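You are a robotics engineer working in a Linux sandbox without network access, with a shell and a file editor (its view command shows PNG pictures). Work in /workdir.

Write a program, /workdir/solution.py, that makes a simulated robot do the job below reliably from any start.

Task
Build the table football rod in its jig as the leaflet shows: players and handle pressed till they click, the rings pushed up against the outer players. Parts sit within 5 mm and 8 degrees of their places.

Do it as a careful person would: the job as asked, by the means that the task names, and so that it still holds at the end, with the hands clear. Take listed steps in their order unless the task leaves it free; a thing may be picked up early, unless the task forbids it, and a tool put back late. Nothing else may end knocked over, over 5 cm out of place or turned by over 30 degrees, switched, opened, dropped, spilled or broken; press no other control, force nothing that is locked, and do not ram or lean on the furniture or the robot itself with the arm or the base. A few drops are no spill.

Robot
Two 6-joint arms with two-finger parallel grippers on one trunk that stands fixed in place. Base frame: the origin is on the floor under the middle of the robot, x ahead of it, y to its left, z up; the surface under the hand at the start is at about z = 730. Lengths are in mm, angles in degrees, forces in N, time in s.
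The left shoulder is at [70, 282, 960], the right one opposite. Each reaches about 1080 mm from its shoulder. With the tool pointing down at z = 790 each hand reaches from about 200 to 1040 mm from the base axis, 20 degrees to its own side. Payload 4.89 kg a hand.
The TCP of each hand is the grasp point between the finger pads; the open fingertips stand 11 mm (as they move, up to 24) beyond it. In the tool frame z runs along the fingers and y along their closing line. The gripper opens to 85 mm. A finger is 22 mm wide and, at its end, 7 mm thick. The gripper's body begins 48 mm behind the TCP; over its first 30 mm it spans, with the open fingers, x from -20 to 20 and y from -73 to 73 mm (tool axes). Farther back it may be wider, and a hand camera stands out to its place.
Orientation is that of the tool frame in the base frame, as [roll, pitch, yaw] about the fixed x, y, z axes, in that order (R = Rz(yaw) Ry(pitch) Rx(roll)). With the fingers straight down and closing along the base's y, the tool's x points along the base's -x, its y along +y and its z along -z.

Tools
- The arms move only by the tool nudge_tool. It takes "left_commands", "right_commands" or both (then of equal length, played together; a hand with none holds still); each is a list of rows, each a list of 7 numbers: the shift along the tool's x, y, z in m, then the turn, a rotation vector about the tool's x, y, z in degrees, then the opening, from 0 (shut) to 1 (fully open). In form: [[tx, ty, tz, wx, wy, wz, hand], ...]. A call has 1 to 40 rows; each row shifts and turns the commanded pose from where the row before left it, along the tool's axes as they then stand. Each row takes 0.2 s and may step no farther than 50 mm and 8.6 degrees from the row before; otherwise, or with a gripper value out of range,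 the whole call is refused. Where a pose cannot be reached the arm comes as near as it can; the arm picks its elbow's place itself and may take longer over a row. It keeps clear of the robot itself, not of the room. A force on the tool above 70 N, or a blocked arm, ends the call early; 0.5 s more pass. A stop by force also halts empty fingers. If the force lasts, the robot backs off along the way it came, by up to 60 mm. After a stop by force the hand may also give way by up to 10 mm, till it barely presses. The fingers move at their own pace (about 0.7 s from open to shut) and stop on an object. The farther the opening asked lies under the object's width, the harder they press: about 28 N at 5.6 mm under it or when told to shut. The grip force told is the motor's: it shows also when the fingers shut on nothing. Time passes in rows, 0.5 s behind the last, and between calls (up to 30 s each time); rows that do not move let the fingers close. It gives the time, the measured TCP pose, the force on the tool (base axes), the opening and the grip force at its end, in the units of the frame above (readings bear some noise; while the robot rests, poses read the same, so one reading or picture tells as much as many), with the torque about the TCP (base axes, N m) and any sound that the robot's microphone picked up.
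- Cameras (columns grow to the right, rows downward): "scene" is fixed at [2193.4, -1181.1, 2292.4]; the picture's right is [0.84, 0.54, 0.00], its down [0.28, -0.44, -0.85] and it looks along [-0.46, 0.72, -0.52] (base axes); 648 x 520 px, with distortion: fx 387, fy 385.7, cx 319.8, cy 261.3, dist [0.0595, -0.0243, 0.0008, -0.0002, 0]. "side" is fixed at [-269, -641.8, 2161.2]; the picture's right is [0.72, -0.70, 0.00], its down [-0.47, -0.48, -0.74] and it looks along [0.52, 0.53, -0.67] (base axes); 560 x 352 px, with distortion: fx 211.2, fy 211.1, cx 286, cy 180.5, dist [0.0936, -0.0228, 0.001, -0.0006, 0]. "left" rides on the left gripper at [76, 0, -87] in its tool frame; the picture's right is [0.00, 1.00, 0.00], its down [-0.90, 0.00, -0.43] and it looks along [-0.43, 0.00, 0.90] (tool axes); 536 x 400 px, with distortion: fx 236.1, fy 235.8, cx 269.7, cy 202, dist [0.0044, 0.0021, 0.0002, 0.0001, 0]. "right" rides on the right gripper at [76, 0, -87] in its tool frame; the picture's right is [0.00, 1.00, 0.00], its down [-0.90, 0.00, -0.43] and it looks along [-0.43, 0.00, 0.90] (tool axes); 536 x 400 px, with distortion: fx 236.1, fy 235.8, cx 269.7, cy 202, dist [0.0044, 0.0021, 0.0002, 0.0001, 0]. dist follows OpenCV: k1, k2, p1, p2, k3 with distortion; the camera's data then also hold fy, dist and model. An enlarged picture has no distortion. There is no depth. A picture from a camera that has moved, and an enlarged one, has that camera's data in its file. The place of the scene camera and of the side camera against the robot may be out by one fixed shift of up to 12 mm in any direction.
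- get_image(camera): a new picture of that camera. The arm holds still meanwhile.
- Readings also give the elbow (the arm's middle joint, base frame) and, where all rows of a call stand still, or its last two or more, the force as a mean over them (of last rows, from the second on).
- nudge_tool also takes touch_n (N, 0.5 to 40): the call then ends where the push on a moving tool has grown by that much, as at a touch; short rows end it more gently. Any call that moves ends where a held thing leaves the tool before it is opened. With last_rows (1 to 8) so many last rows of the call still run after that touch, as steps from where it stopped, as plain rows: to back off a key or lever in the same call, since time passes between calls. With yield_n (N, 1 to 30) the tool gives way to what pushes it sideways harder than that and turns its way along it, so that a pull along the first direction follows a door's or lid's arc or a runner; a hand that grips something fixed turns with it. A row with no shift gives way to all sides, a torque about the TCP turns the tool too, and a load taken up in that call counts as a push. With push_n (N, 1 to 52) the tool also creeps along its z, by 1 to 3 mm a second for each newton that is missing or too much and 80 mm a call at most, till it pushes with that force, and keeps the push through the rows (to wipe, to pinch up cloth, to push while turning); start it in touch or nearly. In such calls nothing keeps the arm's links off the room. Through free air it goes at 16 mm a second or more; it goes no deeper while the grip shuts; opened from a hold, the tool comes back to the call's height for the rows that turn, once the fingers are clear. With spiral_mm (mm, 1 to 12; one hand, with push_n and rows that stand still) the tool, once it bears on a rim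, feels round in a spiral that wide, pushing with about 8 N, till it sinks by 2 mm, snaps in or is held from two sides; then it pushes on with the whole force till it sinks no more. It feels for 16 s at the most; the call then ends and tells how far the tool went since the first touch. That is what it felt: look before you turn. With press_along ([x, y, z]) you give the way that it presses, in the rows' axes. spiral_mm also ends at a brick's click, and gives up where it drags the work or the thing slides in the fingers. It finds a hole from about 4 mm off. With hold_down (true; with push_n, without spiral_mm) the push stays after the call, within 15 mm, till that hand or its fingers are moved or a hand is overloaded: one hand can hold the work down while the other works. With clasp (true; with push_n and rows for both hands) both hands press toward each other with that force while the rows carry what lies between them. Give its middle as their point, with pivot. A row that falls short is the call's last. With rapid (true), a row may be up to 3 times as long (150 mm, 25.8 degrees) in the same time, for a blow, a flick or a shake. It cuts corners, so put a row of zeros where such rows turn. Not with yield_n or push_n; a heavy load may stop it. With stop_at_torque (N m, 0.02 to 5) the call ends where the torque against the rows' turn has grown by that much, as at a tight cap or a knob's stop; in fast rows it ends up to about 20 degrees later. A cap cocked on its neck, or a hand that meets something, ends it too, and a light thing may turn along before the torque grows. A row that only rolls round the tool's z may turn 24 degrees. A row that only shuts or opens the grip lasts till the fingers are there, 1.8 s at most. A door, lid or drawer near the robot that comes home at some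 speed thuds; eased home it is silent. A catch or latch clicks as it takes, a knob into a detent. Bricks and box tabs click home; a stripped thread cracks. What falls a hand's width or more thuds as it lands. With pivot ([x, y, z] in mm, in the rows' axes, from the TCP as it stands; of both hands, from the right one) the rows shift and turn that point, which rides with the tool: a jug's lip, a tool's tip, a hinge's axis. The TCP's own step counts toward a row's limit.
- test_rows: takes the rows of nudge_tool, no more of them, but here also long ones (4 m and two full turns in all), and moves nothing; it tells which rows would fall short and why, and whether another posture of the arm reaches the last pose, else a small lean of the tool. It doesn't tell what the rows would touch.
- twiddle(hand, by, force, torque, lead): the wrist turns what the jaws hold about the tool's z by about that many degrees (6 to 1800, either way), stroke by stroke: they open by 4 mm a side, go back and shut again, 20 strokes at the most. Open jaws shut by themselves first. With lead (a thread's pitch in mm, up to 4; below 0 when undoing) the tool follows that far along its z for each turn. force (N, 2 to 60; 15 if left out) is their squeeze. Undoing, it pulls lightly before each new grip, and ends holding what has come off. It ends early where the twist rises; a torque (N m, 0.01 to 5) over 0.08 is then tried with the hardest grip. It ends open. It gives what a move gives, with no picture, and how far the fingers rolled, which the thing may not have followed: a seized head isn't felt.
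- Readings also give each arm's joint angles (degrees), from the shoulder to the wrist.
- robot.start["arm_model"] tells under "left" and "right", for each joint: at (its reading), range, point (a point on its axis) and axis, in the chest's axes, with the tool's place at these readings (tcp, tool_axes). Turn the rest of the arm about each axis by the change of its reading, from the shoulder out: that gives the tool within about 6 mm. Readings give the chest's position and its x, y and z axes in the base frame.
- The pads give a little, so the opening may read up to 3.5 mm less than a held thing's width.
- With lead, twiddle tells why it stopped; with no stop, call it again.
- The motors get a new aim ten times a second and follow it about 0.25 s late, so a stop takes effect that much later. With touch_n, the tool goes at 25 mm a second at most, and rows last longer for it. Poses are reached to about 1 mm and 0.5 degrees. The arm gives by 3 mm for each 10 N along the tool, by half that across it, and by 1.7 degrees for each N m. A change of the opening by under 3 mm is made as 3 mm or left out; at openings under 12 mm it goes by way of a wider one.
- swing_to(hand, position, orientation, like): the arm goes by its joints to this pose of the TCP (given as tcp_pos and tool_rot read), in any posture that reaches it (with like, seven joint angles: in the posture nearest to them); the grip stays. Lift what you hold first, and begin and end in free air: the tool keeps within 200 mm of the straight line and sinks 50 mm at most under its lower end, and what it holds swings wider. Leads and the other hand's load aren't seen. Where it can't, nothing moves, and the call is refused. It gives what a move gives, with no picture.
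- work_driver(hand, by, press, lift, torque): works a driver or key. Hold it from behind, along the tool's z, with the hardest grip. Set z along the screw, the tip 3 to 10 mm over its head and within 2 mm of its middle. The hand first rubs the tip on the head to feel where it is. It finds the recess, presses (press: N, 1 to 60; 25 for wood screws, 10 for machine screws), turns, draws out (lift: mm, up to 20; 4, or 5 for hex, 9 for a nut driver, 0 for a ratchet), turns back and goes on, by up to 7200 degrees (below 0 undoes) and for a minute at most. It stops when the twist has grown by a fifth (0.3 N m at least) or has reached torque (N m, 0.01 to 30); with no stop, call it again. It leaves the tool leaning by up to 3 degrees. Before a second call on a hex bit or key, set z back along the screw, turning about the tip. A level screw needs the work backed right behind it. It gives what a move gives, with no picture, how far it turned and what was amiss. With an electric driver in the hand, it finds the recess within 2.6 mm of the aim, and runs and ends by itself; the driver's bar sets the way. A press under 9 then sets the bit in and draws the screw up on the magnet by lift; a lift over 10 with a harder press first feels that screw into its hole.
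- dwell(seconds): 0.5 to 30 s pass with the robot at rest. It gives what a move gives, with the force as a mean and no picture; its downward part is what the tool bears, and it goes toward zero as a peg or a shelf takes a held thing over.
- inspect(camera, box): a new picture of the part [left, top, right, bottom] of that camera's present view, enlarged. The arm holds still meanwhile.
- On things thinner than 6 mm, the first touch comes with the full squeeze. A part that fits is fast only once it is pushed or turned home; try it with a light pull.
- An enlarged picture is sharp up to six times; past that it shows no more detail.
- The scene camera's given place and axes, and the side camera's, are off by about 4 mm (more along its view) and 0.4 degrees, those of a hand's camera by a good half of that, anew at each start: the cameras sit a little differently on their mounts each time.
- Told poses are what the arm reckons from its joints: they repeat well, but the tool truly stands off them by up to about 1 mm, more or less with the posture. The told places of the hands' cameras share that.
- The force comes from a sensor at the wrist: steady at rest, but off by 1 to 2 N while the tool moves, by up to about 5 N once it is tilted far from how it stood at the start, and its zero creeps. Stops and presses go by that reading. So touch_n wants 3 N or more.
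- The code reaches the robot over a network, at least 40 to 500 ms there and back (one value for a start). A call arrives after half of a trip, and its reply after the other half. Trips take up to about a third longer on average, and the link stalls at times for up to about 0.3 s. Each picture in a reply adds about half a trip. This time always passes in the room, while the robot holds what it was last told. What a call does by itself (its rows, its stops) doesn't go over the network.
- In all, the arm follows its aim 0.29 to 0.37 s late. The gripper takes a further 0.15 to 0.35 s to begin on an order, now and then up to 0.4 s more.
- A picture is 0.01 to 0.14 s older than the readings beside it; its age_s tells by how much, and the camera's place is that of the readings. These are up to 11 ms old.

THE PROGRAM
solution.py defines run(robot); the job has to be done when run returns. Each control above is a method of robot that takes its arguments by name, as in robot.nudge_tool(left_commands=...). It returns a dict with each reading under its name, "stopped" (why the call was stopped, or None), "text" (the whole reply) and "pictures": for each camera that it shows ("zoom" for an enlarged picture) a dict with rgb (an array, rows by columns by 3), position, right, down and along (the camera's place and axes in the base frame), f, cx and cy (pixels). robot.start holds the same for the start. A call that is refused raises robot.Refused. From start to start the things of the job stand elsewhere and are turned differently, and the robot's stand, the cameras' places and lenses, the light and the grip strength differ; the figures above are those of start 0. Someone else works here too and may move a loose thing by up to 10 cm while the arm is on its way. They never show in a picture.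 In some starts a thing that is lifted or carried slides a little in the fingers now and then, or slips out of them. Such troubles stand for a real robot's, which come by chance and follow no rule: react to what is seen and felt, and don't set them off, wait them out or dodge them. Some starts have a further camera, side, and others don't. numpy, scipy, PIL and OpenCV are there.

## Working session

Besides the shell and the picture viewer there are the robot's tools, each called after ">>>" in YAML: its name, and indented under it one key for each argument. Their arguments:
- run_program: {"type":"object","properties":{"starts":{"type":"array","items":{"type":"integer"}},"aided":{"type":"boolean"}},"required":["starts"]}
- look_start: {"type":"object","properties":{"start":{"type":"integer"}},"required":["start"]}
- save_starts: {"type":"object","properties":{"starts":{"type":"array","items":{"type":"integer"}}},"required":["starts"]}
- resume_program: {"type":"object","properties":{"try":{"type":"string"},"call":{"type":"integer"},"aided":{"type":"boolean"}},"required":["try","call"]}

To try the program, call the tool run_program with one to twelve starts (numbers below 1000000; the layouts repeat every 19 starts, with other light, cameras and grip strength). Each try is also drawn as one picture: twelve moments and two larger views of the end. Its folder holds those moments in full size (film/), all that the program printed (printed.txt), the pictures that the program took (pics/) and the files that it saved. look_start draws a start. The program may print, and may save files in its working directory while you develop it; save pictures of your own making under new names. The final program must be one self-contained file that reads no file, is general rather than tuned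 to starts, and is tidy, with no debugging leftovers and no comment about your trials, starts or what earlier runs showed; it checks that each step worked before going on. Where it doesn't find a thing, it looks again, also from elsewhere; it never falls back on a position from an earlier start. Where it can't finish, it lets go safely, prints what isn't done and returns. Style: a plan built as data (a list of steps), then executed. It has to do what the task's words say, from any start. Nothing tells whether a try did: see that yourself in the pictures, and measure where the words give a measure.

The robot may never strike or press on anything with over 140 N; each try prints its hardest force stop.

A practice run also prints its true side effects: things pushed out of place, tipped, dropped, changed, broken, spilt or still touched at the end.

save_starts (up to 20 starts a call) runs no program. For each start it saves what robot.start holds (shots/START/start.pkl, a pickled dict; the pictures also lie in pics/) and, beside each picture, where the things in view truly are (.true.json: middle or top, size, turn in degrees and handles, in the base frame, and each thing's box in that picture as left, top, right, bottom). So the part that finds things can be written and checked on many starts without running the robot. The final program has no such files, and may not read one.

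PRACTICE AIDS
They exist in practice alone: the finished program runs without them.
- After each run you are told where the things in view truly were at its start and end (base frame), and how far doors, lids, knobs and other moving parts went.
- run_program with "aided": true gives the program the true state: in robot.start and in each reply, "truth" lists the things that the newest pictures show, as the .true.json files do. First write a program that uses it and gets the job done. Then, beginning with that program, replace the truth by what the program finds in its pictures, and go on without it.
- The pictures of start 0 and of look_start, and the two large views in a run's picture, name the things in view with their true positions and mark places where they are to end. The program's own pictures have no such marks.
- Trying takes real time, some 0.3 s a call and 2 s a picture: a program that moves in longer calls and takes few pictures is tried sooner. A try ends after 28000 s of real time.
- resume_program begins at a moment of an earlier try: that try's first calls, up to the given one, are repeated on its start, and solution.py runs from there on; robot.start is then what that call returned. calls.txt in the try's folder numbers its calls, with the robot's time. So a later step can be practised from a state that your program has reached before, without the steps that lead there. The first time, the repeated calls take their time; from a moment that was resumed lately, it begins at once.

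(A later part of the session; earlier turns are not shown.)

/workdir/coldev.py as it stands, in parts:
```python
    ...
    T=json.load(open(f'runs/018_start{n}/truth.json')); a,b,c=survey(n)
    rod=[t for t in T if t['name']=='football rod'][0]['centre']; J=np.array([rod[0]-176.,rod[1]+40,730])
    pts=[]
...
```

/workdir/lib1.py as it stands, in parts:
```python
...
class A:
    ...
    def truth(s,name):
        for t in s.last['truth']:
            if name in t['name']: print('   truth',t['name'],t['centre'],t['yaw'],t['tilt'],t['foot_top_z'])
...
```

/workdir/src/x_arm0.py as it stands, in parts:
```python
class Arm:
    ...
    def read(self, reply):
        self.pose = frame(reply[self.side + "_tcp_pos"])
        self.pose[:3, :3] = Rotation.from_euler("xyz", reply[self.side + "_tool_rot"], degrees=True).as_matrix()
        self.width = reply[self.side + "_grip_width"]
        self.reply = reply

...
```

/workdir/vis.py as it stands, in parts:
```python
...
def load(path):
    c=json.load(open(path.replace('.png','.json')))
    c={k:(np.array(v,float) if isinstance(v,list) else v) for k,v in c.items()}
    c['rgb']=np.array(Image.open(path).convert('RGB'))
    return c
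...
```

View /workdir/v/a.png

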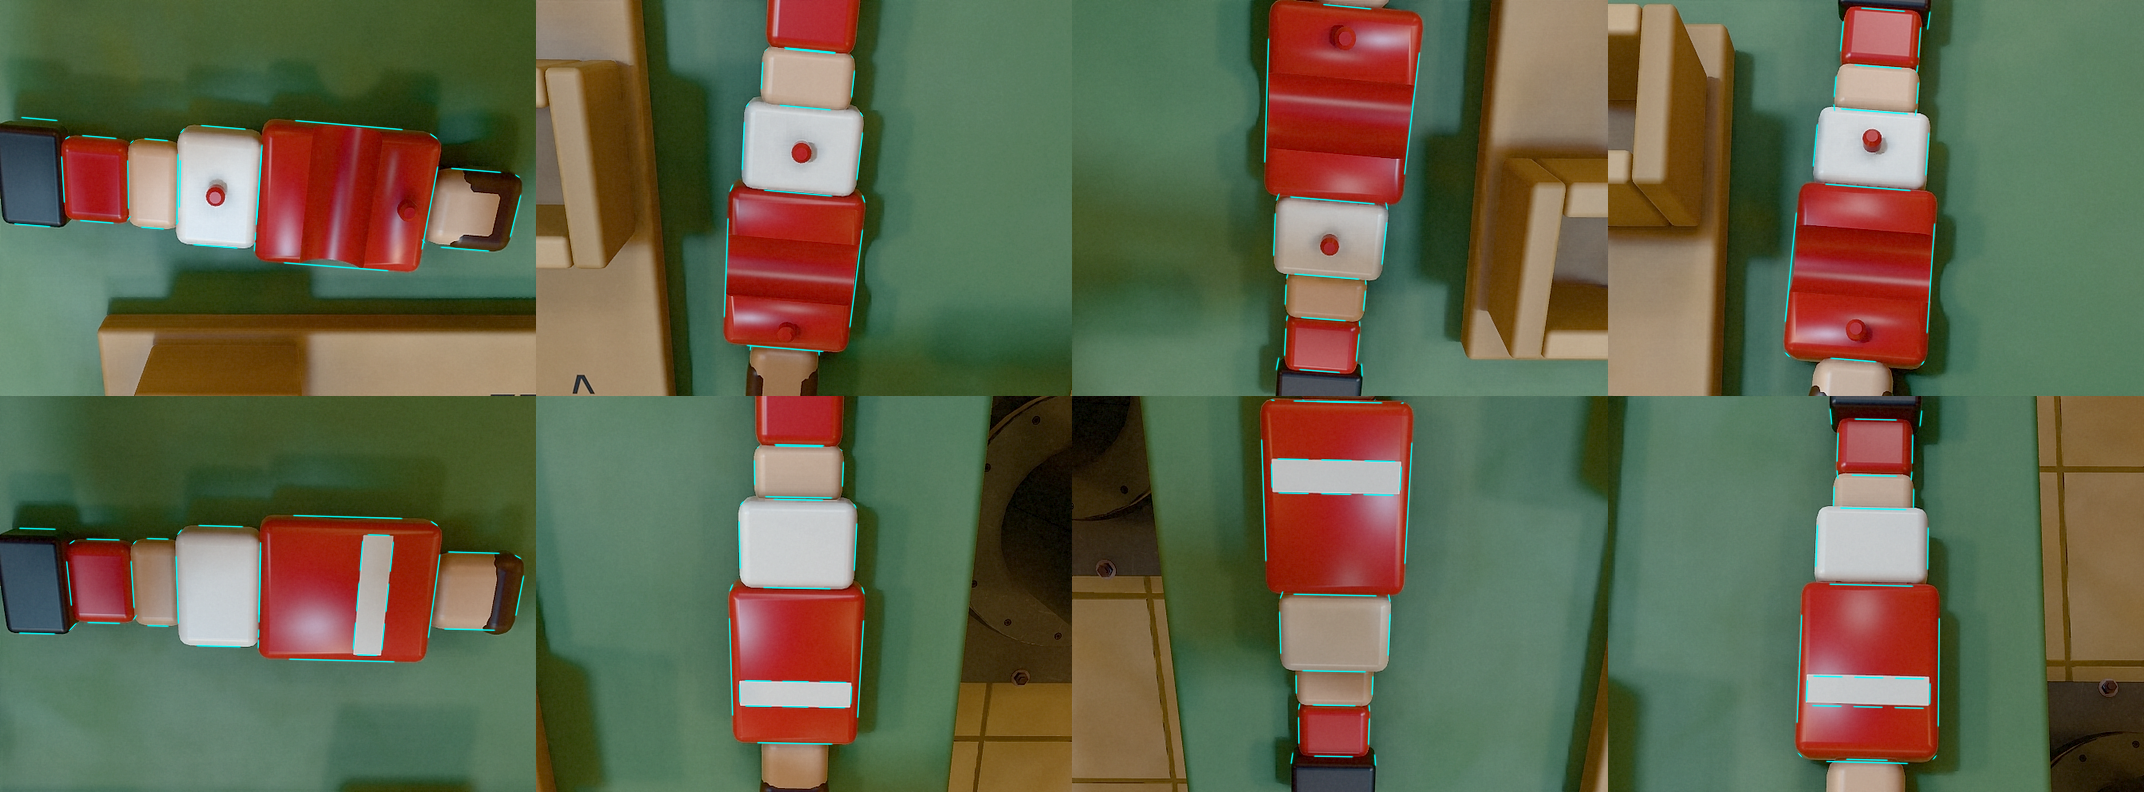

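```bash
cd /workdir; cat > src/p0_pose.py <<'EOF'
from dataclasses import dataclass

import cv2
import numpy as np
from scipy.spatial.transform import Rotation

TABLE = 730.0
BOARD, PEDESTAL, AXIS = 12.0, 31.0, 45.0    # heights in the jig
GROOVE = 20.0                               # from a shell's middle toward its head
COLLARS = 35.0                              # from the rod's middle to the middle between its collars


# ------------------------------------------------------------------ poses

def frame(shift=(0, 0, 0), turn=(0, 0, 0)):
    """A 4x4 pose from a shift (mm) and a rotation vector (degrees)."""
    pose = np.eye(4)
    pose[:3, :3] = cv2.Rodrigues(np.radians(np.asarray(turn, float)))[0]
    pose[:3, 3] = shift
    return pose


def level(position, yaw=0.0):
    return frame(position, (0, 0, yaw))


def tool_pose(position, yaw=0.0, tilt=0.0):
    """Fingers down and the camera looking toward `yaw`; a positive tilt swings the camera in over the fingers."""
    return level(position, yaw) @ frame(turn=(0, 180 + tilt, 0))


def raised(pose, by):
    return frame((0, 0, by)) @ pose


def inverse(pose):
    return np.linalg.inv(pose)


def carry(pose, points):
    return np.asarray(points, float) @ pose[:3, :3].T + pose[:3, 3]


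def turn_of(pose):
    return Rotation.from_matrix(pose[:3, :3]).as_rotvec(degrees=True)


def yaw_of(pose):
    return np.degrees(np.arctan2(-pose[0, 1], pose[1, 1]))


def distance(a, b):
    return np.linalg.norm(a[:3, 3] - b[:3, 3])


def unit(vectors):
    return vectors / np.maximum(np.linalg.norm(vectors, axis=-1, keepdims=True), 1e-9)


def dot(a, b):
    return (a * b).sum(-1)


EOF
cat > src/p1_shape.py <<'EOF'
# ------------------------------------------------------------------ shapes

class Shape:
    """Short edges to match in pictures, and the solids that hide things or stand in their way."""

    def __init__(self):
        self.edges = np.zeros((0, 14))    # both ends, the normals of both faces, rounding, shows as a crease
        self.solids = np.zeros((0, 7))    # low corner, high corner, largest radius about x

    def edge(self, a, b, normals, rounding=0.0, crease=False, piece=8.0):
        cuts = np.linspace(a, b, max(1, round(np.linalg.norm(np.subtract(b, a)) / piece)) + 1)
        pieces = [np.r_[p, q, normals[0], normals[1], rounding, crease] for p, q in zip(cuts, cuts[1:])]
        self.edges = np.vstack([self.edges, *pieces])

    def solid(self, low, high, radius=np.inf):
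        self.solids = np.vstack([self.solids, np.r_[low, high, radius]])
        return self

    def box(self, xs, ys, zs, rounding, creases=False, piece=8.0):
        low, high = np.array([sorted(xs), sorted(ys), sorted(zs)], float).T
        inner, axes = (low + rounding, high - rounding), np.eye(3)
        for i, j in ((1, 2), (0, 2), (0, 1)):
            for si, sj in ((0, 0), (0, 1), (1, 0), (1, 1)):
                a, b = inner[0].copy(), inner[1].copy()
                a[i] = b[i] = inner[si][i]
                a[j] = b[j] = inner[sj][j]
                self.edge(a, b, (axes[i] * (2 * si - 1), axes[j] * (2 * sj - 1)), rounding, creases, piece)
        return self.solid(low + 0.3 * (1 + rounding), high - 0.3 * (1 + rounding))

    def mark(self, corners):
        """A flat, upward-facing polygon of another colour."""
        for a, b in zip(corners, np.roll(corners, -1, axis=0)):
            self.edge(a, b, ((0, 0, 1), (0, 0, 1)), crease=True)
        return self

    def dot_mark(self, centre, radius):
        angles = np.arange(8) * np.pi / 4
        return self.mark(centre + 1.04 * radius * np.stack([np.cos(angles), np.sin(angles), 0 * angles], 1))

    def lathe(self, profile, creases=(), piece=8.0, sides=24):
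        """A body turned about x; the profile's (x, radius) points run over the outside from low x to high x."""
        angles = np.arange(sides + 1) * 2 * np.pi / sides
        spokes = np.stack([0 * angles, np.cos(angles), np.sin(angles)], 1) * 2 / (1 + np.cos(np.pi / sides))
        middles, axis, faces = unit(spokes[1:] + spokes[:-1]), np.eye(3)[0], []
        for (x0, r0), (x1, r1) in zip(profile, profile[1:]):
            faces.append(unit(middles * (x1 - x0) - axis * (r1 - r0)))
            if x1 - x0 > 1.5:
                self.solid((x0 + 0.01, -r0, -r0), (x1 - 0.01, r0, r0), min(r0, r1) - 0.4)
                for k in range(sides):
                    self.edge(axis * x0 + spokes[k] * r0, axis * x1 + spokes[k] * r1,
                              (faces[-1][k - 1], faces[-1][k]), piece=piece)
        for n, (x, r) in enumerate(profile[1:-1]):
            for k in range(sides):
                self.edge(axis * x + spokes[k] * r, axis * x + spokes[k + 1] * r,
                          (faces[n][k], faces[n + 1][k]), crease=n + 1 in creases)
        return self

    def outline(self, eye):
        """Both ends of the edges that show from the eye."""
        a, b, first, second = (self.edges[:, k:k + 3] for k in (0, 3, 6, 9))
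        sight = unit(eye - (a + b) / 2)
        facing = np.stack([dot(first, sight), dot(second, sight)])
        shown = (facing.prod(0) < 0) | ((facing.min(0) > 0.1) & (self.edges[:, 13] > 0))
        outward = unit(np.cross(b - a, sight))
        outward *= (np.sign(dot(outward, first + second)) * self.edges[:, 12])[:, None]
        return np.stack([a + outward, b + outward])[:, shown]

    def cuts(self, starts, ends):
        """Which of the straight stretches pass through a solid."""
        start, ray = starts[:, None], (ends - starts)[:, None] + 1e-9
        low, high = (self.solids[:, :3] - start) / ray, (self.solids[:, 3:6] - start) / ray
        enter = np.maximum(np.minimum(low, high).max(-1), 0)
        leave = np.minimum(np.maximum(low, high).min(-1), 1)
        start, ray = start[..., 1:], ray[..., 1:]
        nearest = np.clip(-dot(start, ray) / dot(ray, ray), enter, leave)
        off_axis = np.linalg.norm(start + nearest[..., None] * ray, axis=-1)
        return ((enter < leave) & (off_axis < self.solids[:, 6])).any(1)


def blocked(starts, ends, bodies):
    """Which stretches pass through one of the bodies, each a shape and its pose."""
    hit = np.zeros(len(starts), bool)
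    for shape, pose in bodies:
        hit |= shape.cuts(carry(inverse(pose), starts), carry(inverse(pose), ends))
    return hit


def fingertip(opening):
    """How far the fingertips stand beyond the TCP."""
    return float(np.interp(opening, [0, 25, 35, 51, 70, 85], [24.1, 24.0, 23.5, 21.0, 16.5, 11.3]))


def gripper_shape(opening):
    shape, tip, half = Shape(), fingertip(opening), opening / 2
    for x, ys, zs in ((12.5, (half - 0.7, half + 10), (tip - 40, tip + 1)),
                      (13, (half, half + 17), (tip - 45, tip - 10)),
                      (17, (half + 2, half + 36), (-60, tip - 30)),
                      (22, (half * 0.3 + 5, 80), (-60, tip - 44))):
        shape.solid((-x, ys[0], zs[0]), (x, ys[1], zs[1])).solid((-x, -ys[1], zs[0]), (x, -ys[0], zs[1]))
    return shape.solid((-38, -75, -130), (38, 75, -45))


def jig_shape():
    """x runs toward the players' heads and y to the left, from the table under the middle player."""
    shape = Shape().box((-73.9, 70), (-224.6, 224.6), (0, BOARD), 1, piece=16)
    for y in (-190, 0, 190):
        shape.box((-19.2, 43.5), (y - 16.2, y + 16.2), (2, PEDESTAL), 0.3, creases=True, piece=11)
        for end, mouth, half in ((-65.3, -35.7, 12.9), (65.3, 46.6, 11.0)):
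            shape.box((end, end * 1.073), (y - half - 6.8, y + half + 6.8), (2, 40), 1, piece=12)
            for side in (-1, 1):
                shape.box((end, mouth), (y + side * half, y + side * (half + 6.8)), (2, 40), 1, piece=12)
    for x, y in ((-19.5, -125), (-19.5, 125), (55.4, -125), (55.4, 125)):
        shape.dot_mark((x, y, BOARD + 0.6), 4)
    return shape


def shell_shape(front):
    """x runs from the boot to the head; the origin lies under the middle."""
    shape, cuts = Shape(), (-64, -47.6, -31.8, -20, 0, 42.7, 64)
    depths = (13.5, 9.3, 9.3, 14, 14, 9.8) if front else (9.5, 9, 9, 14, 14, 9)
    for xs, half, depth in zip(zip(cuts, cuts[1:]), (12, 9.9, 10.35, 13.9, 16.9, 9.3), depths):
        shape.box(xs, (-half, half), (0, depth) if front else (14 - depth, 14), 2)
    if front:
        return shape.mark([(23.9, -14.6, 14.1), (31, -14.6, 14.1), (31, 14.6, 14.1), (23.9, 14.6, 14.1)])
    return shape


def ring_shape(radius, length):
    h, bore = length / 2, 9.1
    return Shape().lathe([(1 - h, bore), (-h, bore), (-h, radius - 0.8), (0.8 - h, radius), (h - 0.8, radius),
                          (h, radius - 0.8), (h, bore), (h - 1, bore)], creases=(1, 6), piece=6)


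def rod_shape():
    """The collars lie toward -x."""
    shape = Shape().lathe([(-300, 0), (-300, 7), (-299, 8), (299, 8), (300, 7), (300, 0)], piece=25)
    for x in (-COLLARS - 19.25, -COLLARS + 19.25):
        shape.lathe([(x - 1, 8), (x - 1, 10.5), (x + 1, 10.5), (x + 1, 8)])
    return shape


def handle_shape():
    """The mouth lies toward -x."""
    return Shape().lathe([(-49, 8.6), (-50, 8.6), (-50, 15), (-46, 16.2), (-40, 15.5), (-34, 13.4), (-28, 13.8),
                          (-10, 14.9), (10, 16), (25, 15.9), (40, 15.6), (47, 13.5), (50, 10.3), (50, 0)], creases=(1,))


EOF
cat > src/p2_picture.py <<'EOF'
# ------------------------------------------------------------------ matching shapes to pictures

class Picture:
    """A hand camera's picture. `mount` is the camera's offset from its told place, shared by all its pictures."""

    def __init__(self, data, mount, gripper):
        self.rgb = np.asarray(data["rgb"], np.float32)
        self.told = frame(data["position"])
        axes = np.column_stack([data["right"], data["down"], data["along"]])
        self.told[:3, :3] = Rotation.from_matrix(axes).as_matrix()
        self.mount, self.gripper = mount, gripper
        self.focal = np.array([data["f"], data.get("fy", data["f"])], float)
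        self.centre = np.array([data["cx"], data["cy"]], float)
        self.dist = data.get("dist", np.zeros(5))
        self.tone = cv2.GaussianBlur(np.log(self.rgb + 25), (0, 0), 0.7)

    @property
    def pose(self):
        return self.told @ self.mount

    def project(self, points):
        local = carry(inverse(self.pose), points)
        x, y = np.moveaxis(local[..., :2] / np.maximum(local[..., 2:], 1), -1, 0)
        k1, k2, p1, p2, k3 = self.dist
        r2 = np.minimum(x * x + y * y, 2.2)
        scale = 1 + r2 * (k1 + r2 * (k2 + r2 * k3))
        bent = np.stack([x * scale + 2 * p1 * x * y + p2 * (r2 + 2 * x * x),
                         y * scale + 2 * p2 * x * y + p1 * (r2 + 2 * y * y)], -1)
        return self.centre + self.focal * bent

    def sees(self, points, hiders=()):
        pixels = self.project(points)
        seen = ((pixels > 2) & (pixels < np.array(self.rgb.shape[1::-1]) - 3)).all(-1)
        seen[seen] = ~blocked(points[seen], self.pose[:3, 3], [self.gripper, *hiders])
        return seen

    @staticmethod
    def sample(image, pixels):
        flat = pixels.reshape(-1, pixels.shape[-2], 2).astype(np.float32)
        values = cv2.remap(image, flat, None, cv2.INTER_LINEAR, borderMode=cv2.BORDER_REPLICATE)
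        return values.reshape(*pixels.shape[:-1], -1)

    def visible_edges(self, shape, pose, hiders):
        a, b = carry(pose, shape.outline(carry(inverse(pose), self.pose[:3, 3])))
        hiders = [(shape, pose), *hiders]
        keep = self.sees(0.8 * a + 0.2 * b, hiders) & self.sees(0.2 * a + 0.8 * b, hiders)
        keep &= np.linalg.norm(self.project(a) - self.project(b), axis=1) > 1
        return a[keep], b[keep]

    def across_edges(self, a, b, pose, offsets, width):
        """The step in colour at offsets (mm) across each edge a-b, the size of a pixel there, and how the
        edge's offset changes with small moves of the shape at `pose` and of the camera."""
        middle, pa, pb = (a + b) / 2, self.project(a), self.project(b)
        normal = unit(pb - pa)[:, ::-1] * [1, -1]
        pixel = np.maximum(carry(inverse(self.pose), middle)[:, 2], 30) / self.focal[0]
        line = pa[:, None] + np.linspace(0.1, 0.9, 7)[:, None] * (pb - pa)[:, None]
        grid = line[:, :, None] + offsets[:, None] * (normal / pixel[:, None])[:, None, None]
        reach = (np.maximum(0.7, width / pixel)[:, None] * normal)[:, None, None]
        step = (self.sample(self.tone, grid + reach) - self.sample(self.tone, grid - reach)).mean(1)
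        moves = [about @ frame(d[:3], d[3:]) @ inverse(about)
                 for about, size in ((pose, 0.01), (self.pose, -0.01)) for d in np.eye(6) * size]
        slopes = [dot(self.project(carry(move, middle)) - self.project(middle), normal) * pixel / 0.01 for move in moves]
        return np.linalg.norm(step, axis=-1), pixel, np.stack(slopes, 1)


def locate(pictures, shape, guess, loose, hiders=(), loose_mount=(0, 0, 0, 0, 0, 0)):
    """Matches a shape's edges, starting from a guess with the spreads `loose` (mm and degrees, in its own axes).

    Gives the pose and the share of edges that are borne out. With `loose_mount` it also corrects the camera's mount.
    """
    spread, state = np.r_[loose, loose_mount].astype(float), np.zeros(12)
    mount, chance = pictures[0].mount.copy(), np.random.default_rng(0)

    def apply():
        shift = state * spread
        pictures[0].mount[:] = mount @ frame(shift[6:9], shift[9:])
        return guess @ frame(shift[:3], shift[3:6])

    def measure(offsets, width):
        pose = apply()
        edges = [(picture, *picture.visible_edges(shape, pose, hiders)) for picture in pictures]
        found = [picture.across_edges(a, b, pose, offsets, width) for picture, a, b in edges if len(a)]
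        if sum(len(steps) for steps, _, _ in found) < 6:
            raise LookupError
        steps, pixel, slopes = (np.concatenate(values) for values in zip(*found))
        return steps, pixel, slopes * spread

    try:
        _, pixel, slopes = measure(np.zeros(1), 0.2)
        doubt, fine = np.sqrt((slopes ** 2).sum(1).mean()), max(0.3, 0.5 * np.median(pixel))
        for scale in (1.0, 0.5, 0.25, 0.12):
            if doubt * scale > fine:
                offsets = np.linspace(-1, 1, 61) * 3 * doubt * scale
                steps, _, slopes = measure(offsets, 0.2 + 0.15 * doubt * scale)
                tries = chance.normal(size=(4000, 12)) * scale * np.linspace(0, 1, 4000)[:, None] ** 0.2
                index = np.clip(np.rint(30 + tries @ slopes.T / (offsets[1] - offsets[0])), 0, 60).astype(int)
                score = np.log1p(steps / 0.1)[np.arange(len(steps)), index].mean(1)
                state += tries[np.argmax(score - 0.01 * (((state + tries) ** 2) * (spread > 0)).sum(1))]
        for reach in np.array([4.0, 2.5, 2.0]) * fine:
            offsets = np.linspace(-1.3, 1.3, 27) * reach
            steps, pixel, slopes = measure(offsets, 0.2)
            found, weight = strongest_steps(steps, offsets, reach)
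            noise, change = np.hypot(0.15, 0.25 * pixel), np.zeros(12)
            for softness in (3.0, 2.0, 1.5, 1.2, 1.0, 1.0):
                miss = (found - slopes @ change) / noise
                trust = 0.3 * weight / noise ** 2 / (1 + (miss / softness) ** 2)
                normal = slopes.T @ (slopes * trust[:, None]) + np.eye(12)
                change = np.linalg.solve(normal, slopes.T @ (trust * found) - state)
            state += change
    except LookupError:
        state[:] = 0
        return apply(), 0.0
    return apply(), float(np.mean(weight * (np.abs(miss) < 2.2)))


def strongest_steps(steps, offsets, reach):
    """For each edge the offset of its best peak, and how clear that is (0 to 1)."""
    inner = steps[:, 1:-1]
    peaks = (inner >= steps[:, :-2]) & (inner > steps[:, 2:])
    score = peaks * np.sqrt(inner) * np.exp(-0.7 * (offsets[1:-1] / reach) ** 2)
    best, rows = score.argmax(1) + 1, np.arange(len(steps))
    before, top, after = (steps[rows, best + k] for k in (-1, 0, 1))
    between = np.clip(0.5 * (before - after) / np.minimum(before - 2 * top + after, -1e-9), -1, 1)
    return offsets[best] + between * (offsets[1] - offsets[0]), (score.max(1) > 0) * top ** 2 / (top ** 2 + 0.06 ** 2)


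EOF
cat > src/p3_sight.py <<'EOF'
# ------------------------------------------------------------------ spotting things by their colours

def ramp(value, low, high):
    return np.clip((value - low) / (high - low), 0, 1)


def colour_shares(picture):
    """How much each pixel looks like each material, judged against the green of the table so that light cancels."""
    red, green, blue = np.moveaxis(np.log(cv2.GaussianBlur(picture.rgb, (0, 0), 0.7) + 8), -1, 0)
    table = (green - red > 0.15) & (green - blue > 0.03) & (green > np.log(45))
    a, b, light = (value - (np.median(value[table]) if table.sum() > 500 else usual)
                   for value, usual in ((red - green, -0.35), (blue - green, -0.22), (green, np.log(135))))
    hue, shade = a + 0.33 * b, light - 1.1 * b    # both stay the same in a shadow
    woody = ramp(hue, 0.2, 0.35) * ramp(hue, 1.1, 0.85)
    return {"green": ramp(hue, 0.32, 0.18) * ramp(b, 0.3, 0.15),
            "red": ramp(hue, 0.75, 1.15) * ramp(light + a, -0.6, -0.2),
            "white": ramp(light + b, -0.6, 0.9) * ramp(hue, 0.1, 0.25) * ramp(hue, 1.2, 0.7),
            "black": ramp(light + np.maximum(np.maximum(a - 0.45, b - 0.25), 0), -0.25, -0.65) * ramp(shade, -0.5, -0.9),
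            "blue": ramp(b - a, 0.35, 0.65),
            "wood": woody * ramp(shade, -0.5, -0.1),
            "brown": ramp(hue, 0.35, 0.5) * ramp(hue, 1.2, 0.95) * ramp(shade, 0.15, -0.2) * ramp(shade, -1.3, -0.9)}


class TopView:
    """The colour shares on a level plane, each spot from the picture that looks at it most steeply."""

    CORNER, SIZE, CELL = np.array([100.0, -860.0]), (440, 800), 2.0

    def __init__(self, pictures, height):
        self.height, self.steepness, self.shares = height, np.zeros(self.SIZE), {}
        spots = np.moveaxis(np.indices(self.SIZE), 0, -1) * self.CELL + self.CORNER
        spots = np.dstack([spots, np.full(self.SIZE, height)])
        for picture in pictures:
            some = spots[2::4, 2::4]
            seen = picture.sees(some.reshape(-1, 3)).reshape(some.shape[:2])
            steepness = np.kron(seen, np.ones((4, 4))) * unit(picture.pose[:3, 3] - spots)[..., 2]
            better, pixels = steepness > np.maximum(self.steepness, 0.6), picture.project(spots)
            self.steepness[better] = steepness[better]
            for name, share in colour_shares(picture).items():
                share = cv2.GaussianBlur(picture.sample(share, pixels)[..., 0], (0, 0), 0.8)
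                self.shares.setdefault(name, np.full(self.SIZE, np.nan, np.float32))[better] = share[better]

    def mean(self, colour, cells, points, yaw):
        """The mean share at the points of a thing that stands turned by `yaw` at each of the cells; NaN if unseen."""
        shifts = np.rint(points @ level((0, 0, 0), yaw)[:2, :2].T / self.CELL).astype(int) @ (self.SIZE[1], 1)
        values = self.shares[colour].take((cells @ (self.SIZE[1], 1))[:, None] + shifts, mode="clip")
        count = np.isfinite(values).sum(1)
        return np.where(count >= 0.5 * len(points), np.nansum(values, 1) / np.maximum(count, 1), np.nan)

    def spot(self, looks, yaws, least, apart):
        """Where the looks fit best: (score, pose) pairs. The first look's colour lies at the thing's origin."""
        cells = np.argwhere(self.shares[looks[0][0]] > 0.4)
        cells = cells[(cells % max(1, int(np.sqrt(len(cells) / 4000))) == 0).all(1)]
        scores = np.zeros((len(cells), len(yaws)))
        for k, yaw in enumerate(yaws):
            for colour, inside, outsides in looks:
                around = np.fmax.reduce([np.zeros(len(cells))] + [self.mean(colour, cells, o, yaw) for o in outsides])
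                scores[:, k] += np.nan_to_num(self.mean(colour, cells, inside, yaw) - around) / len(looks)
        found, best = [], scores.max(1)
        while len(cells) and best.max() > least:
            k = best.argmax()
            found.append((best[k], level([*cells[k] * self.CELL + self.CORNER, self.height], yaws[scores[k].argmax()])))
            best[np.linalg.norm(cells - cells[k], axis=1) * self.CELL < apart] = 0
        return found


def patch(xs, ys, counts=(4, 4)):
    return np.array([(x, y) for x in np.linspace(*xs, counts[0]) for y in np.linspace(*ys, counts[1])])


def block(colour, xs, half, ends=True):
    """The look of a block of one colour with less of it at its sides, and beyond its ends."""
    inner = (xs[0] + 3, xs[1] - 3)
    outsides = [patch(inner, (y, y), (5, 1)) for y in (-half - 8, half + 8)]
    outsides += [patch((x, x), (4 - half, half - 4), (1, 5)) for x in (xs[0] - 7, xs[1] + 7) if ends]
    return colour, patch(inner, (3 - half, half - 3), (max(3, int(xs[1] - xs[0]) // 8), 5)), outsides


EOF
cat > dev.py <<'EOF'
import glob,json,os,re,time,sys
import vis
for f in sorted(glob.glob('/workdir/src/p[0-4]_*.py')): exec(compile(open(f).read(),f,'exec'))
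np.set_printoptions(suppress=True,precision=2,linewidth=200)
MOUNT=np.eye(4); MOUNT[:3,:3]=Rotation.from_matrix(np.array([[0,1,0],[-.9028,0,-.4301],[-.4301,0,.9028]]).T).as_matrix(); MOUNT[:3,3]=[75.5,0,-87.1]
def getpic(path,mount=None,opening=85):
    p=Picture(vis.load(path),np.eye(4) if mount is None else mount,None); p.gripper=(gripper_shape(opening),p.told@inverse(MOUNT)); p.path=path
    return p
def survey(n):
    fs=sorted(f for f in glob.glob(f'runs/018_start{n}/pics/0*.png') if not f.split('/')[-1].startswith('000'))
    M={'left':np.eye(4),'right':np.eye(4)}
    P=[getpic(f,M['left' if 'left' in f else 'right']) for f in fs]
    return [P[i] for i in (0,1,2,3,8,9)],P[4:8],P[10:14],json.load(open(f'runs/018_start{n}/truth.json'))
def draw(p,bodies,scale=1.5,gamma=.7):
    im=cv2.resize((255*(p.rgb/255.)**gamma).astype(np.uint8),None,fx=scale,fy=scale,interpolation=cv2.INTER_CUBIC)
    for k,(s,T) in enumerate(bodies):
        a,b=p.visible_edges(s,T,bodies[:k]+bodies[k+1:])
        for u,v in zip(p.project(a*.8+b*.2),p.project(a*.2+b*.8)):
            f=lambda q: tuple(int(round(c*16)) for c in ((q+.5)*scale-.5))
            cv2.line(im,f(u),f(v),(0,255,255),1,cv2.LINE_AA,4)
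    return im
def six(T): return np.r_[T[:3,3],turn_of(T)]
EOF
cat > t1.py <<'EOF'
from dev import *
JIG=jig_shape()
for n in range(10):
    S,R,L,T=survey(n); t=time.time()
    rod=[t for t in T if t['name']=='football rod'][0]['centre']; J=np.array([rod[0]-176.,rod[1]+40,730])
    v=TopView(S[:4],TABLE+14)
    m=(v.shares['wood']+v.shares['brown']>.4).astype(np.uint8)
    m=cv2.morphologyEx(cv2.morphologyEx(m,cv2.MORPH_CLOSE,np.ones((3,3))),cv2.MORPH_OPEN,np.ones((1,1)))
    look=[('wood',np.vstack([patch((-62,58),(-212,212),(2,12)),patch((-40,40),(-212,212),(4,2)),patch((0,0),(-140,140),(1,6))]),[patch((x,x),(-212,212),(1,12)) for x in (-86,82)]+[patch((-62,58),(y,y),(6,1)) for y in (-237,237)])]
    f=v.spot(look,np.arange(-30,31,2.),.3,100)
    print(n,'%.1fs'%(time.time()-t),[(round(float(s),2),(P[:2,3]-J[:2]).tolist(),round(yaw_of(P))) for s,P in f][:3])
    g=f[0][1].copy(); g[2,3]=TABLE
    g,sup=locate(S[:4],JIG,g,(5,5,0,0,0,1)); print('   far',six(level(-J)@g),round(sup,2))
    for ps in (R,L):
        t=time.time()
        p,sup=locate(ps,JIG,g,(3,3,2,.1,.1,.5),loose_mount=(2,2,3,.3,.3,.3)); p2,sup2=locate(ps,JIG,p,(1,1,1,.1,.1,.3),loose_mount=(1,1,1,.2,.2,.2))
        print('   cal',six(level(-J)@p),round(sup,2),six(level(-J)@p2),round(sup2,2),six(ps[0].mount),'%.1fs'%(time.time()-t))
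EOF
python3 t1.py
```

```text
0 1.2s [(0.95, [-1.0, 4.0], 0), (0.38, [-273.0, 244.0], -30), (0.3, [-345.0, 156.0], -30)]
   far [-0.72 -0.1   0.    0.    0.   -0.08] 0.58
   cal [-0.68 -0.94 -0.58 -0.03 -0.03 -0.14] 0.7 [-0.65 -0.94 -0.57 -0.06 -0.05 -0.16] 0.71 [-0.48 -0.44  1.48 -0.12 -0.05  0.16] 1.7s
   cal [-0.32 -1.08  0.03 -0.    0.05  0.02] 0.78 [-0.34 -1.09  0.06 -0.01  0.08  0.01] 0.78 [ 0.89 -1.37  1.17 -0.08 -0.13  0.04] 2.0s
1 0.9s [(0.93, [-3.0, 4.0], 0), (0.76, [-267.0, -588.0], -4), (0.63, [-259.0, 156.0], 0)]
   far [-3.06 -1.33  0.    0.    0.   -0.1 ] 0.43
   cal [ 0.14 -0.82  0.25 -0.01  0.06 -0.25] 0.82 [ 0.15 -0.82  0.26 -0.02  0.09 -0.25] 0.83 [ 2.34 -0.36  2.77 -0.41 -0.12 -0.03] 1.8s
   cal [-1.74 -0.69  0.58  0.02  0.   -0.08] 0.73 [-1.69 -0.67  0.57  0.03  0.01 -0.06] 0.73 [-2.51  1.25  3.05 -0.11  0.1  -0.05] 1.7s
2 1.3s [(0.97, [-255.0, 204.0], 0), (0.91, [3.0, 6.0], 0), (0.79, [-255.0, -648.0], -4)]
   far [-262.73  204.25    0.      0.      0.      0.07] 0.3
   cal [-266.59  208.55    0.51   -0.01   -0.01    0.06] 0.43 [-266.94  208.72    0.53   -0.     -0.01    0.12] 0.44 [ 0.75 -1.44 -2.18  0.18  0.14 -0.01] 0.4s
   cal [-262.05  205.25    0.61   -0.01   -0.      0.08] 0.38 [-262.03  205.26    0.73   -0.01   -0.01    0.07] 0.37 [ 1.78  1.4  -1.27  0.07  0.12 -0.01] 0.9s
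3 1.2s [(0.88, [-7.0, 2.0], 0), (0.63, [313.0, -238.0], -8), (0.49, [-263.0, 218.0], -14)]
   far [-2.63 -2.16  0.    0.    0.    0.04] 0.47
   cal [-0.53  0.04 -0.71  0.03 -0.    0.02] 0.77 [-0.55  0.04 -0.75  0.04  0.    0.03] 0.76 [ 3.29 -0.22  3.43 -0.17  0.06  0.01] 1.3s
   cal [-1.23  0.5  -0.25  0.04  0.04 -0.22] 0.8 [-1.26  0.5  -0.28  0.05  0.06 -0.24] 0.8 [ 2.49  1.24  2.21 -0.15 -0.09  0.3 ] 1.9s
4 1.2s [(0.97, [-1.0, 4.0], 0), (0.38, [-289.0, 260.0], -28), (0.34, [183.0, -12.0], 0)]
   far [ 2.84  0.61  0.    0.    0.   -0.11] 0.61
   cal [ 0.18 -1.18  0.12  0.   -0.03 -0.13] 0.71 [ 0.17 -1.18  0.17  0.   -0.05 -0.11] 0.72 [-1.3  -2.28 -2.6  -0.14 -0.15 -0.02] 2.0s
   cal [ 0.38 -0.97  0.91  0.03 -0.02 -0.11] 0.66 [ 0.38 -0.99  0.96  0.03 -0.05 -0.12] 0.67 [-0.87 -0.98  0.25 -0.21 -0.03  0.1 ] 1.5s
5 1.1s [(0.99, [-1.0, -2.0], 0), (0.37, [-273.0, 294.0], -30), (0.31, [-345.0, 206.0], -30)]
   far [-0.08 -3.89  0.    0.    0.    0.02] 0.53
   cal [ 0.23 -0.18  0.03 -0.03 -0.05 -0.11] 0.71 [ 0.28 -0.2   0.12 -0.04 -0.09 -0.13] 0.72 [-0.46  0.05 -5.64 -0.33  0.07  0.26] 1.6s
   cal [-1.67 -0.6   0.23  0.04 -0.04 -0.24] 0.72 [-1.64 -0.59  0.27  0.06 -0.07 -0.23] 0.72 [-0.76 -1.73 -5.1  -0.13 -0.08 -0.14] 1.8s
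6 1.4s [(0.99, [1.0, -2.0], 0), (0.55, [-233.0, -20.0], 8), (0.51, [-233.0, -548.0], 8)]
   far [-1.26 -0.84  0.    0.    0.    0.08] 0.67
   cal [-0.29 -0.37 -0.34  0.02 -0.    0.03] 0.79 [-0.29 -0.36 -0.35  0.03 -0.01  0.03] 0.79 [-0.13 -0.13  2.69 -0.09  0.12  0.1 ] 1.8s
   cal [-0.95 -1.08  0.07 -0.01 -0.05 -0.06] 0.75 [-0.96 -1.08  0.17 -0.02 -0.09 -0.08] 0.75 [-1.1  -1.02 -4.12 -0.05 -0.07  0.13] 1.8s
7 1.4s [(0.92, [-1.0, 0.0], 0), (0.8, [-265.0, -636.0], 2), (0.66, [-271.0, 18.0], -6)]
   far [-2.49 -2.85  0.    0.    0.   -0.04] 0.61
   cal [-2.18 -2.15 -0.59  0.05  0.07 -0.14] 0.57 [-2.23 -2.18 -0.61  0.08  0.14 -0.15] 0.59 [-0.02 -0.43  0.12 -0.09  0.11  0.07] 1.3s
   cal [-1.53 -1.48 -0.23  0.04 -0.05 -0.33] 0.79 [-1.54 -1.5  -0.26  0.06 -0.1  -0.34] 0.79 [-0.26 -0.02  5.85 -0.19  0.    0.25] 1.7s
8 1.2s [(0.99, [-7.0, -2.0], 0), (0.71, [305.0, 54.0], 8), (0.6, [321.0, -114.0], 2)]
   far [-2.63 -1.49  0.    0.    0.    0.01] 0.56
   cal [-0.95  0.21 -1.37  0.03  0.05 -0.09] 0.71 [-0.93  0.21 -1.46  0.04  0.09 -0.1 ] 0.71 [ 0.38  0.51  0.23 -0.28  0.08  0.16] 1.7s
   cal [-1.78 -0.06  0.8   0.05  0.   -0.15] 0.69 [-1.73 -0.05  0.8   0.08  0.01 -0.12] 0.7 [ 1.99  2.09 -1.92 -0.07 -0.04 -0.23] 1.9s
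9 1.5s [(0.94, [-1.0, 0.0], 0), (0.74, [-259.0, -648.0], -2), (0.67, [-253.0, 114.0], 0)]
   far [ 0.56 -1.48  0.    0.    0.    0.02] 0.68
   cal [-0.49  0.51  0.06  0.04  0.01 -0.09] 0.78 [-0.49  0.5   0.08  0.05  0.01 -0.09] 0.78 [ 2.29 -1.15  0.16 -0.09 -0.03 -0.  ] 1.7s
   cal [-0.91 -0.89 -0.25  0.07  0.05 -0.06] 0.8 [-0.89 -0.89 -0.27  0.09  0.09 -0.05] 0.8 [-1.78  2.62 -1.06 -0.38  0.17 -0.07] 1.5s
```

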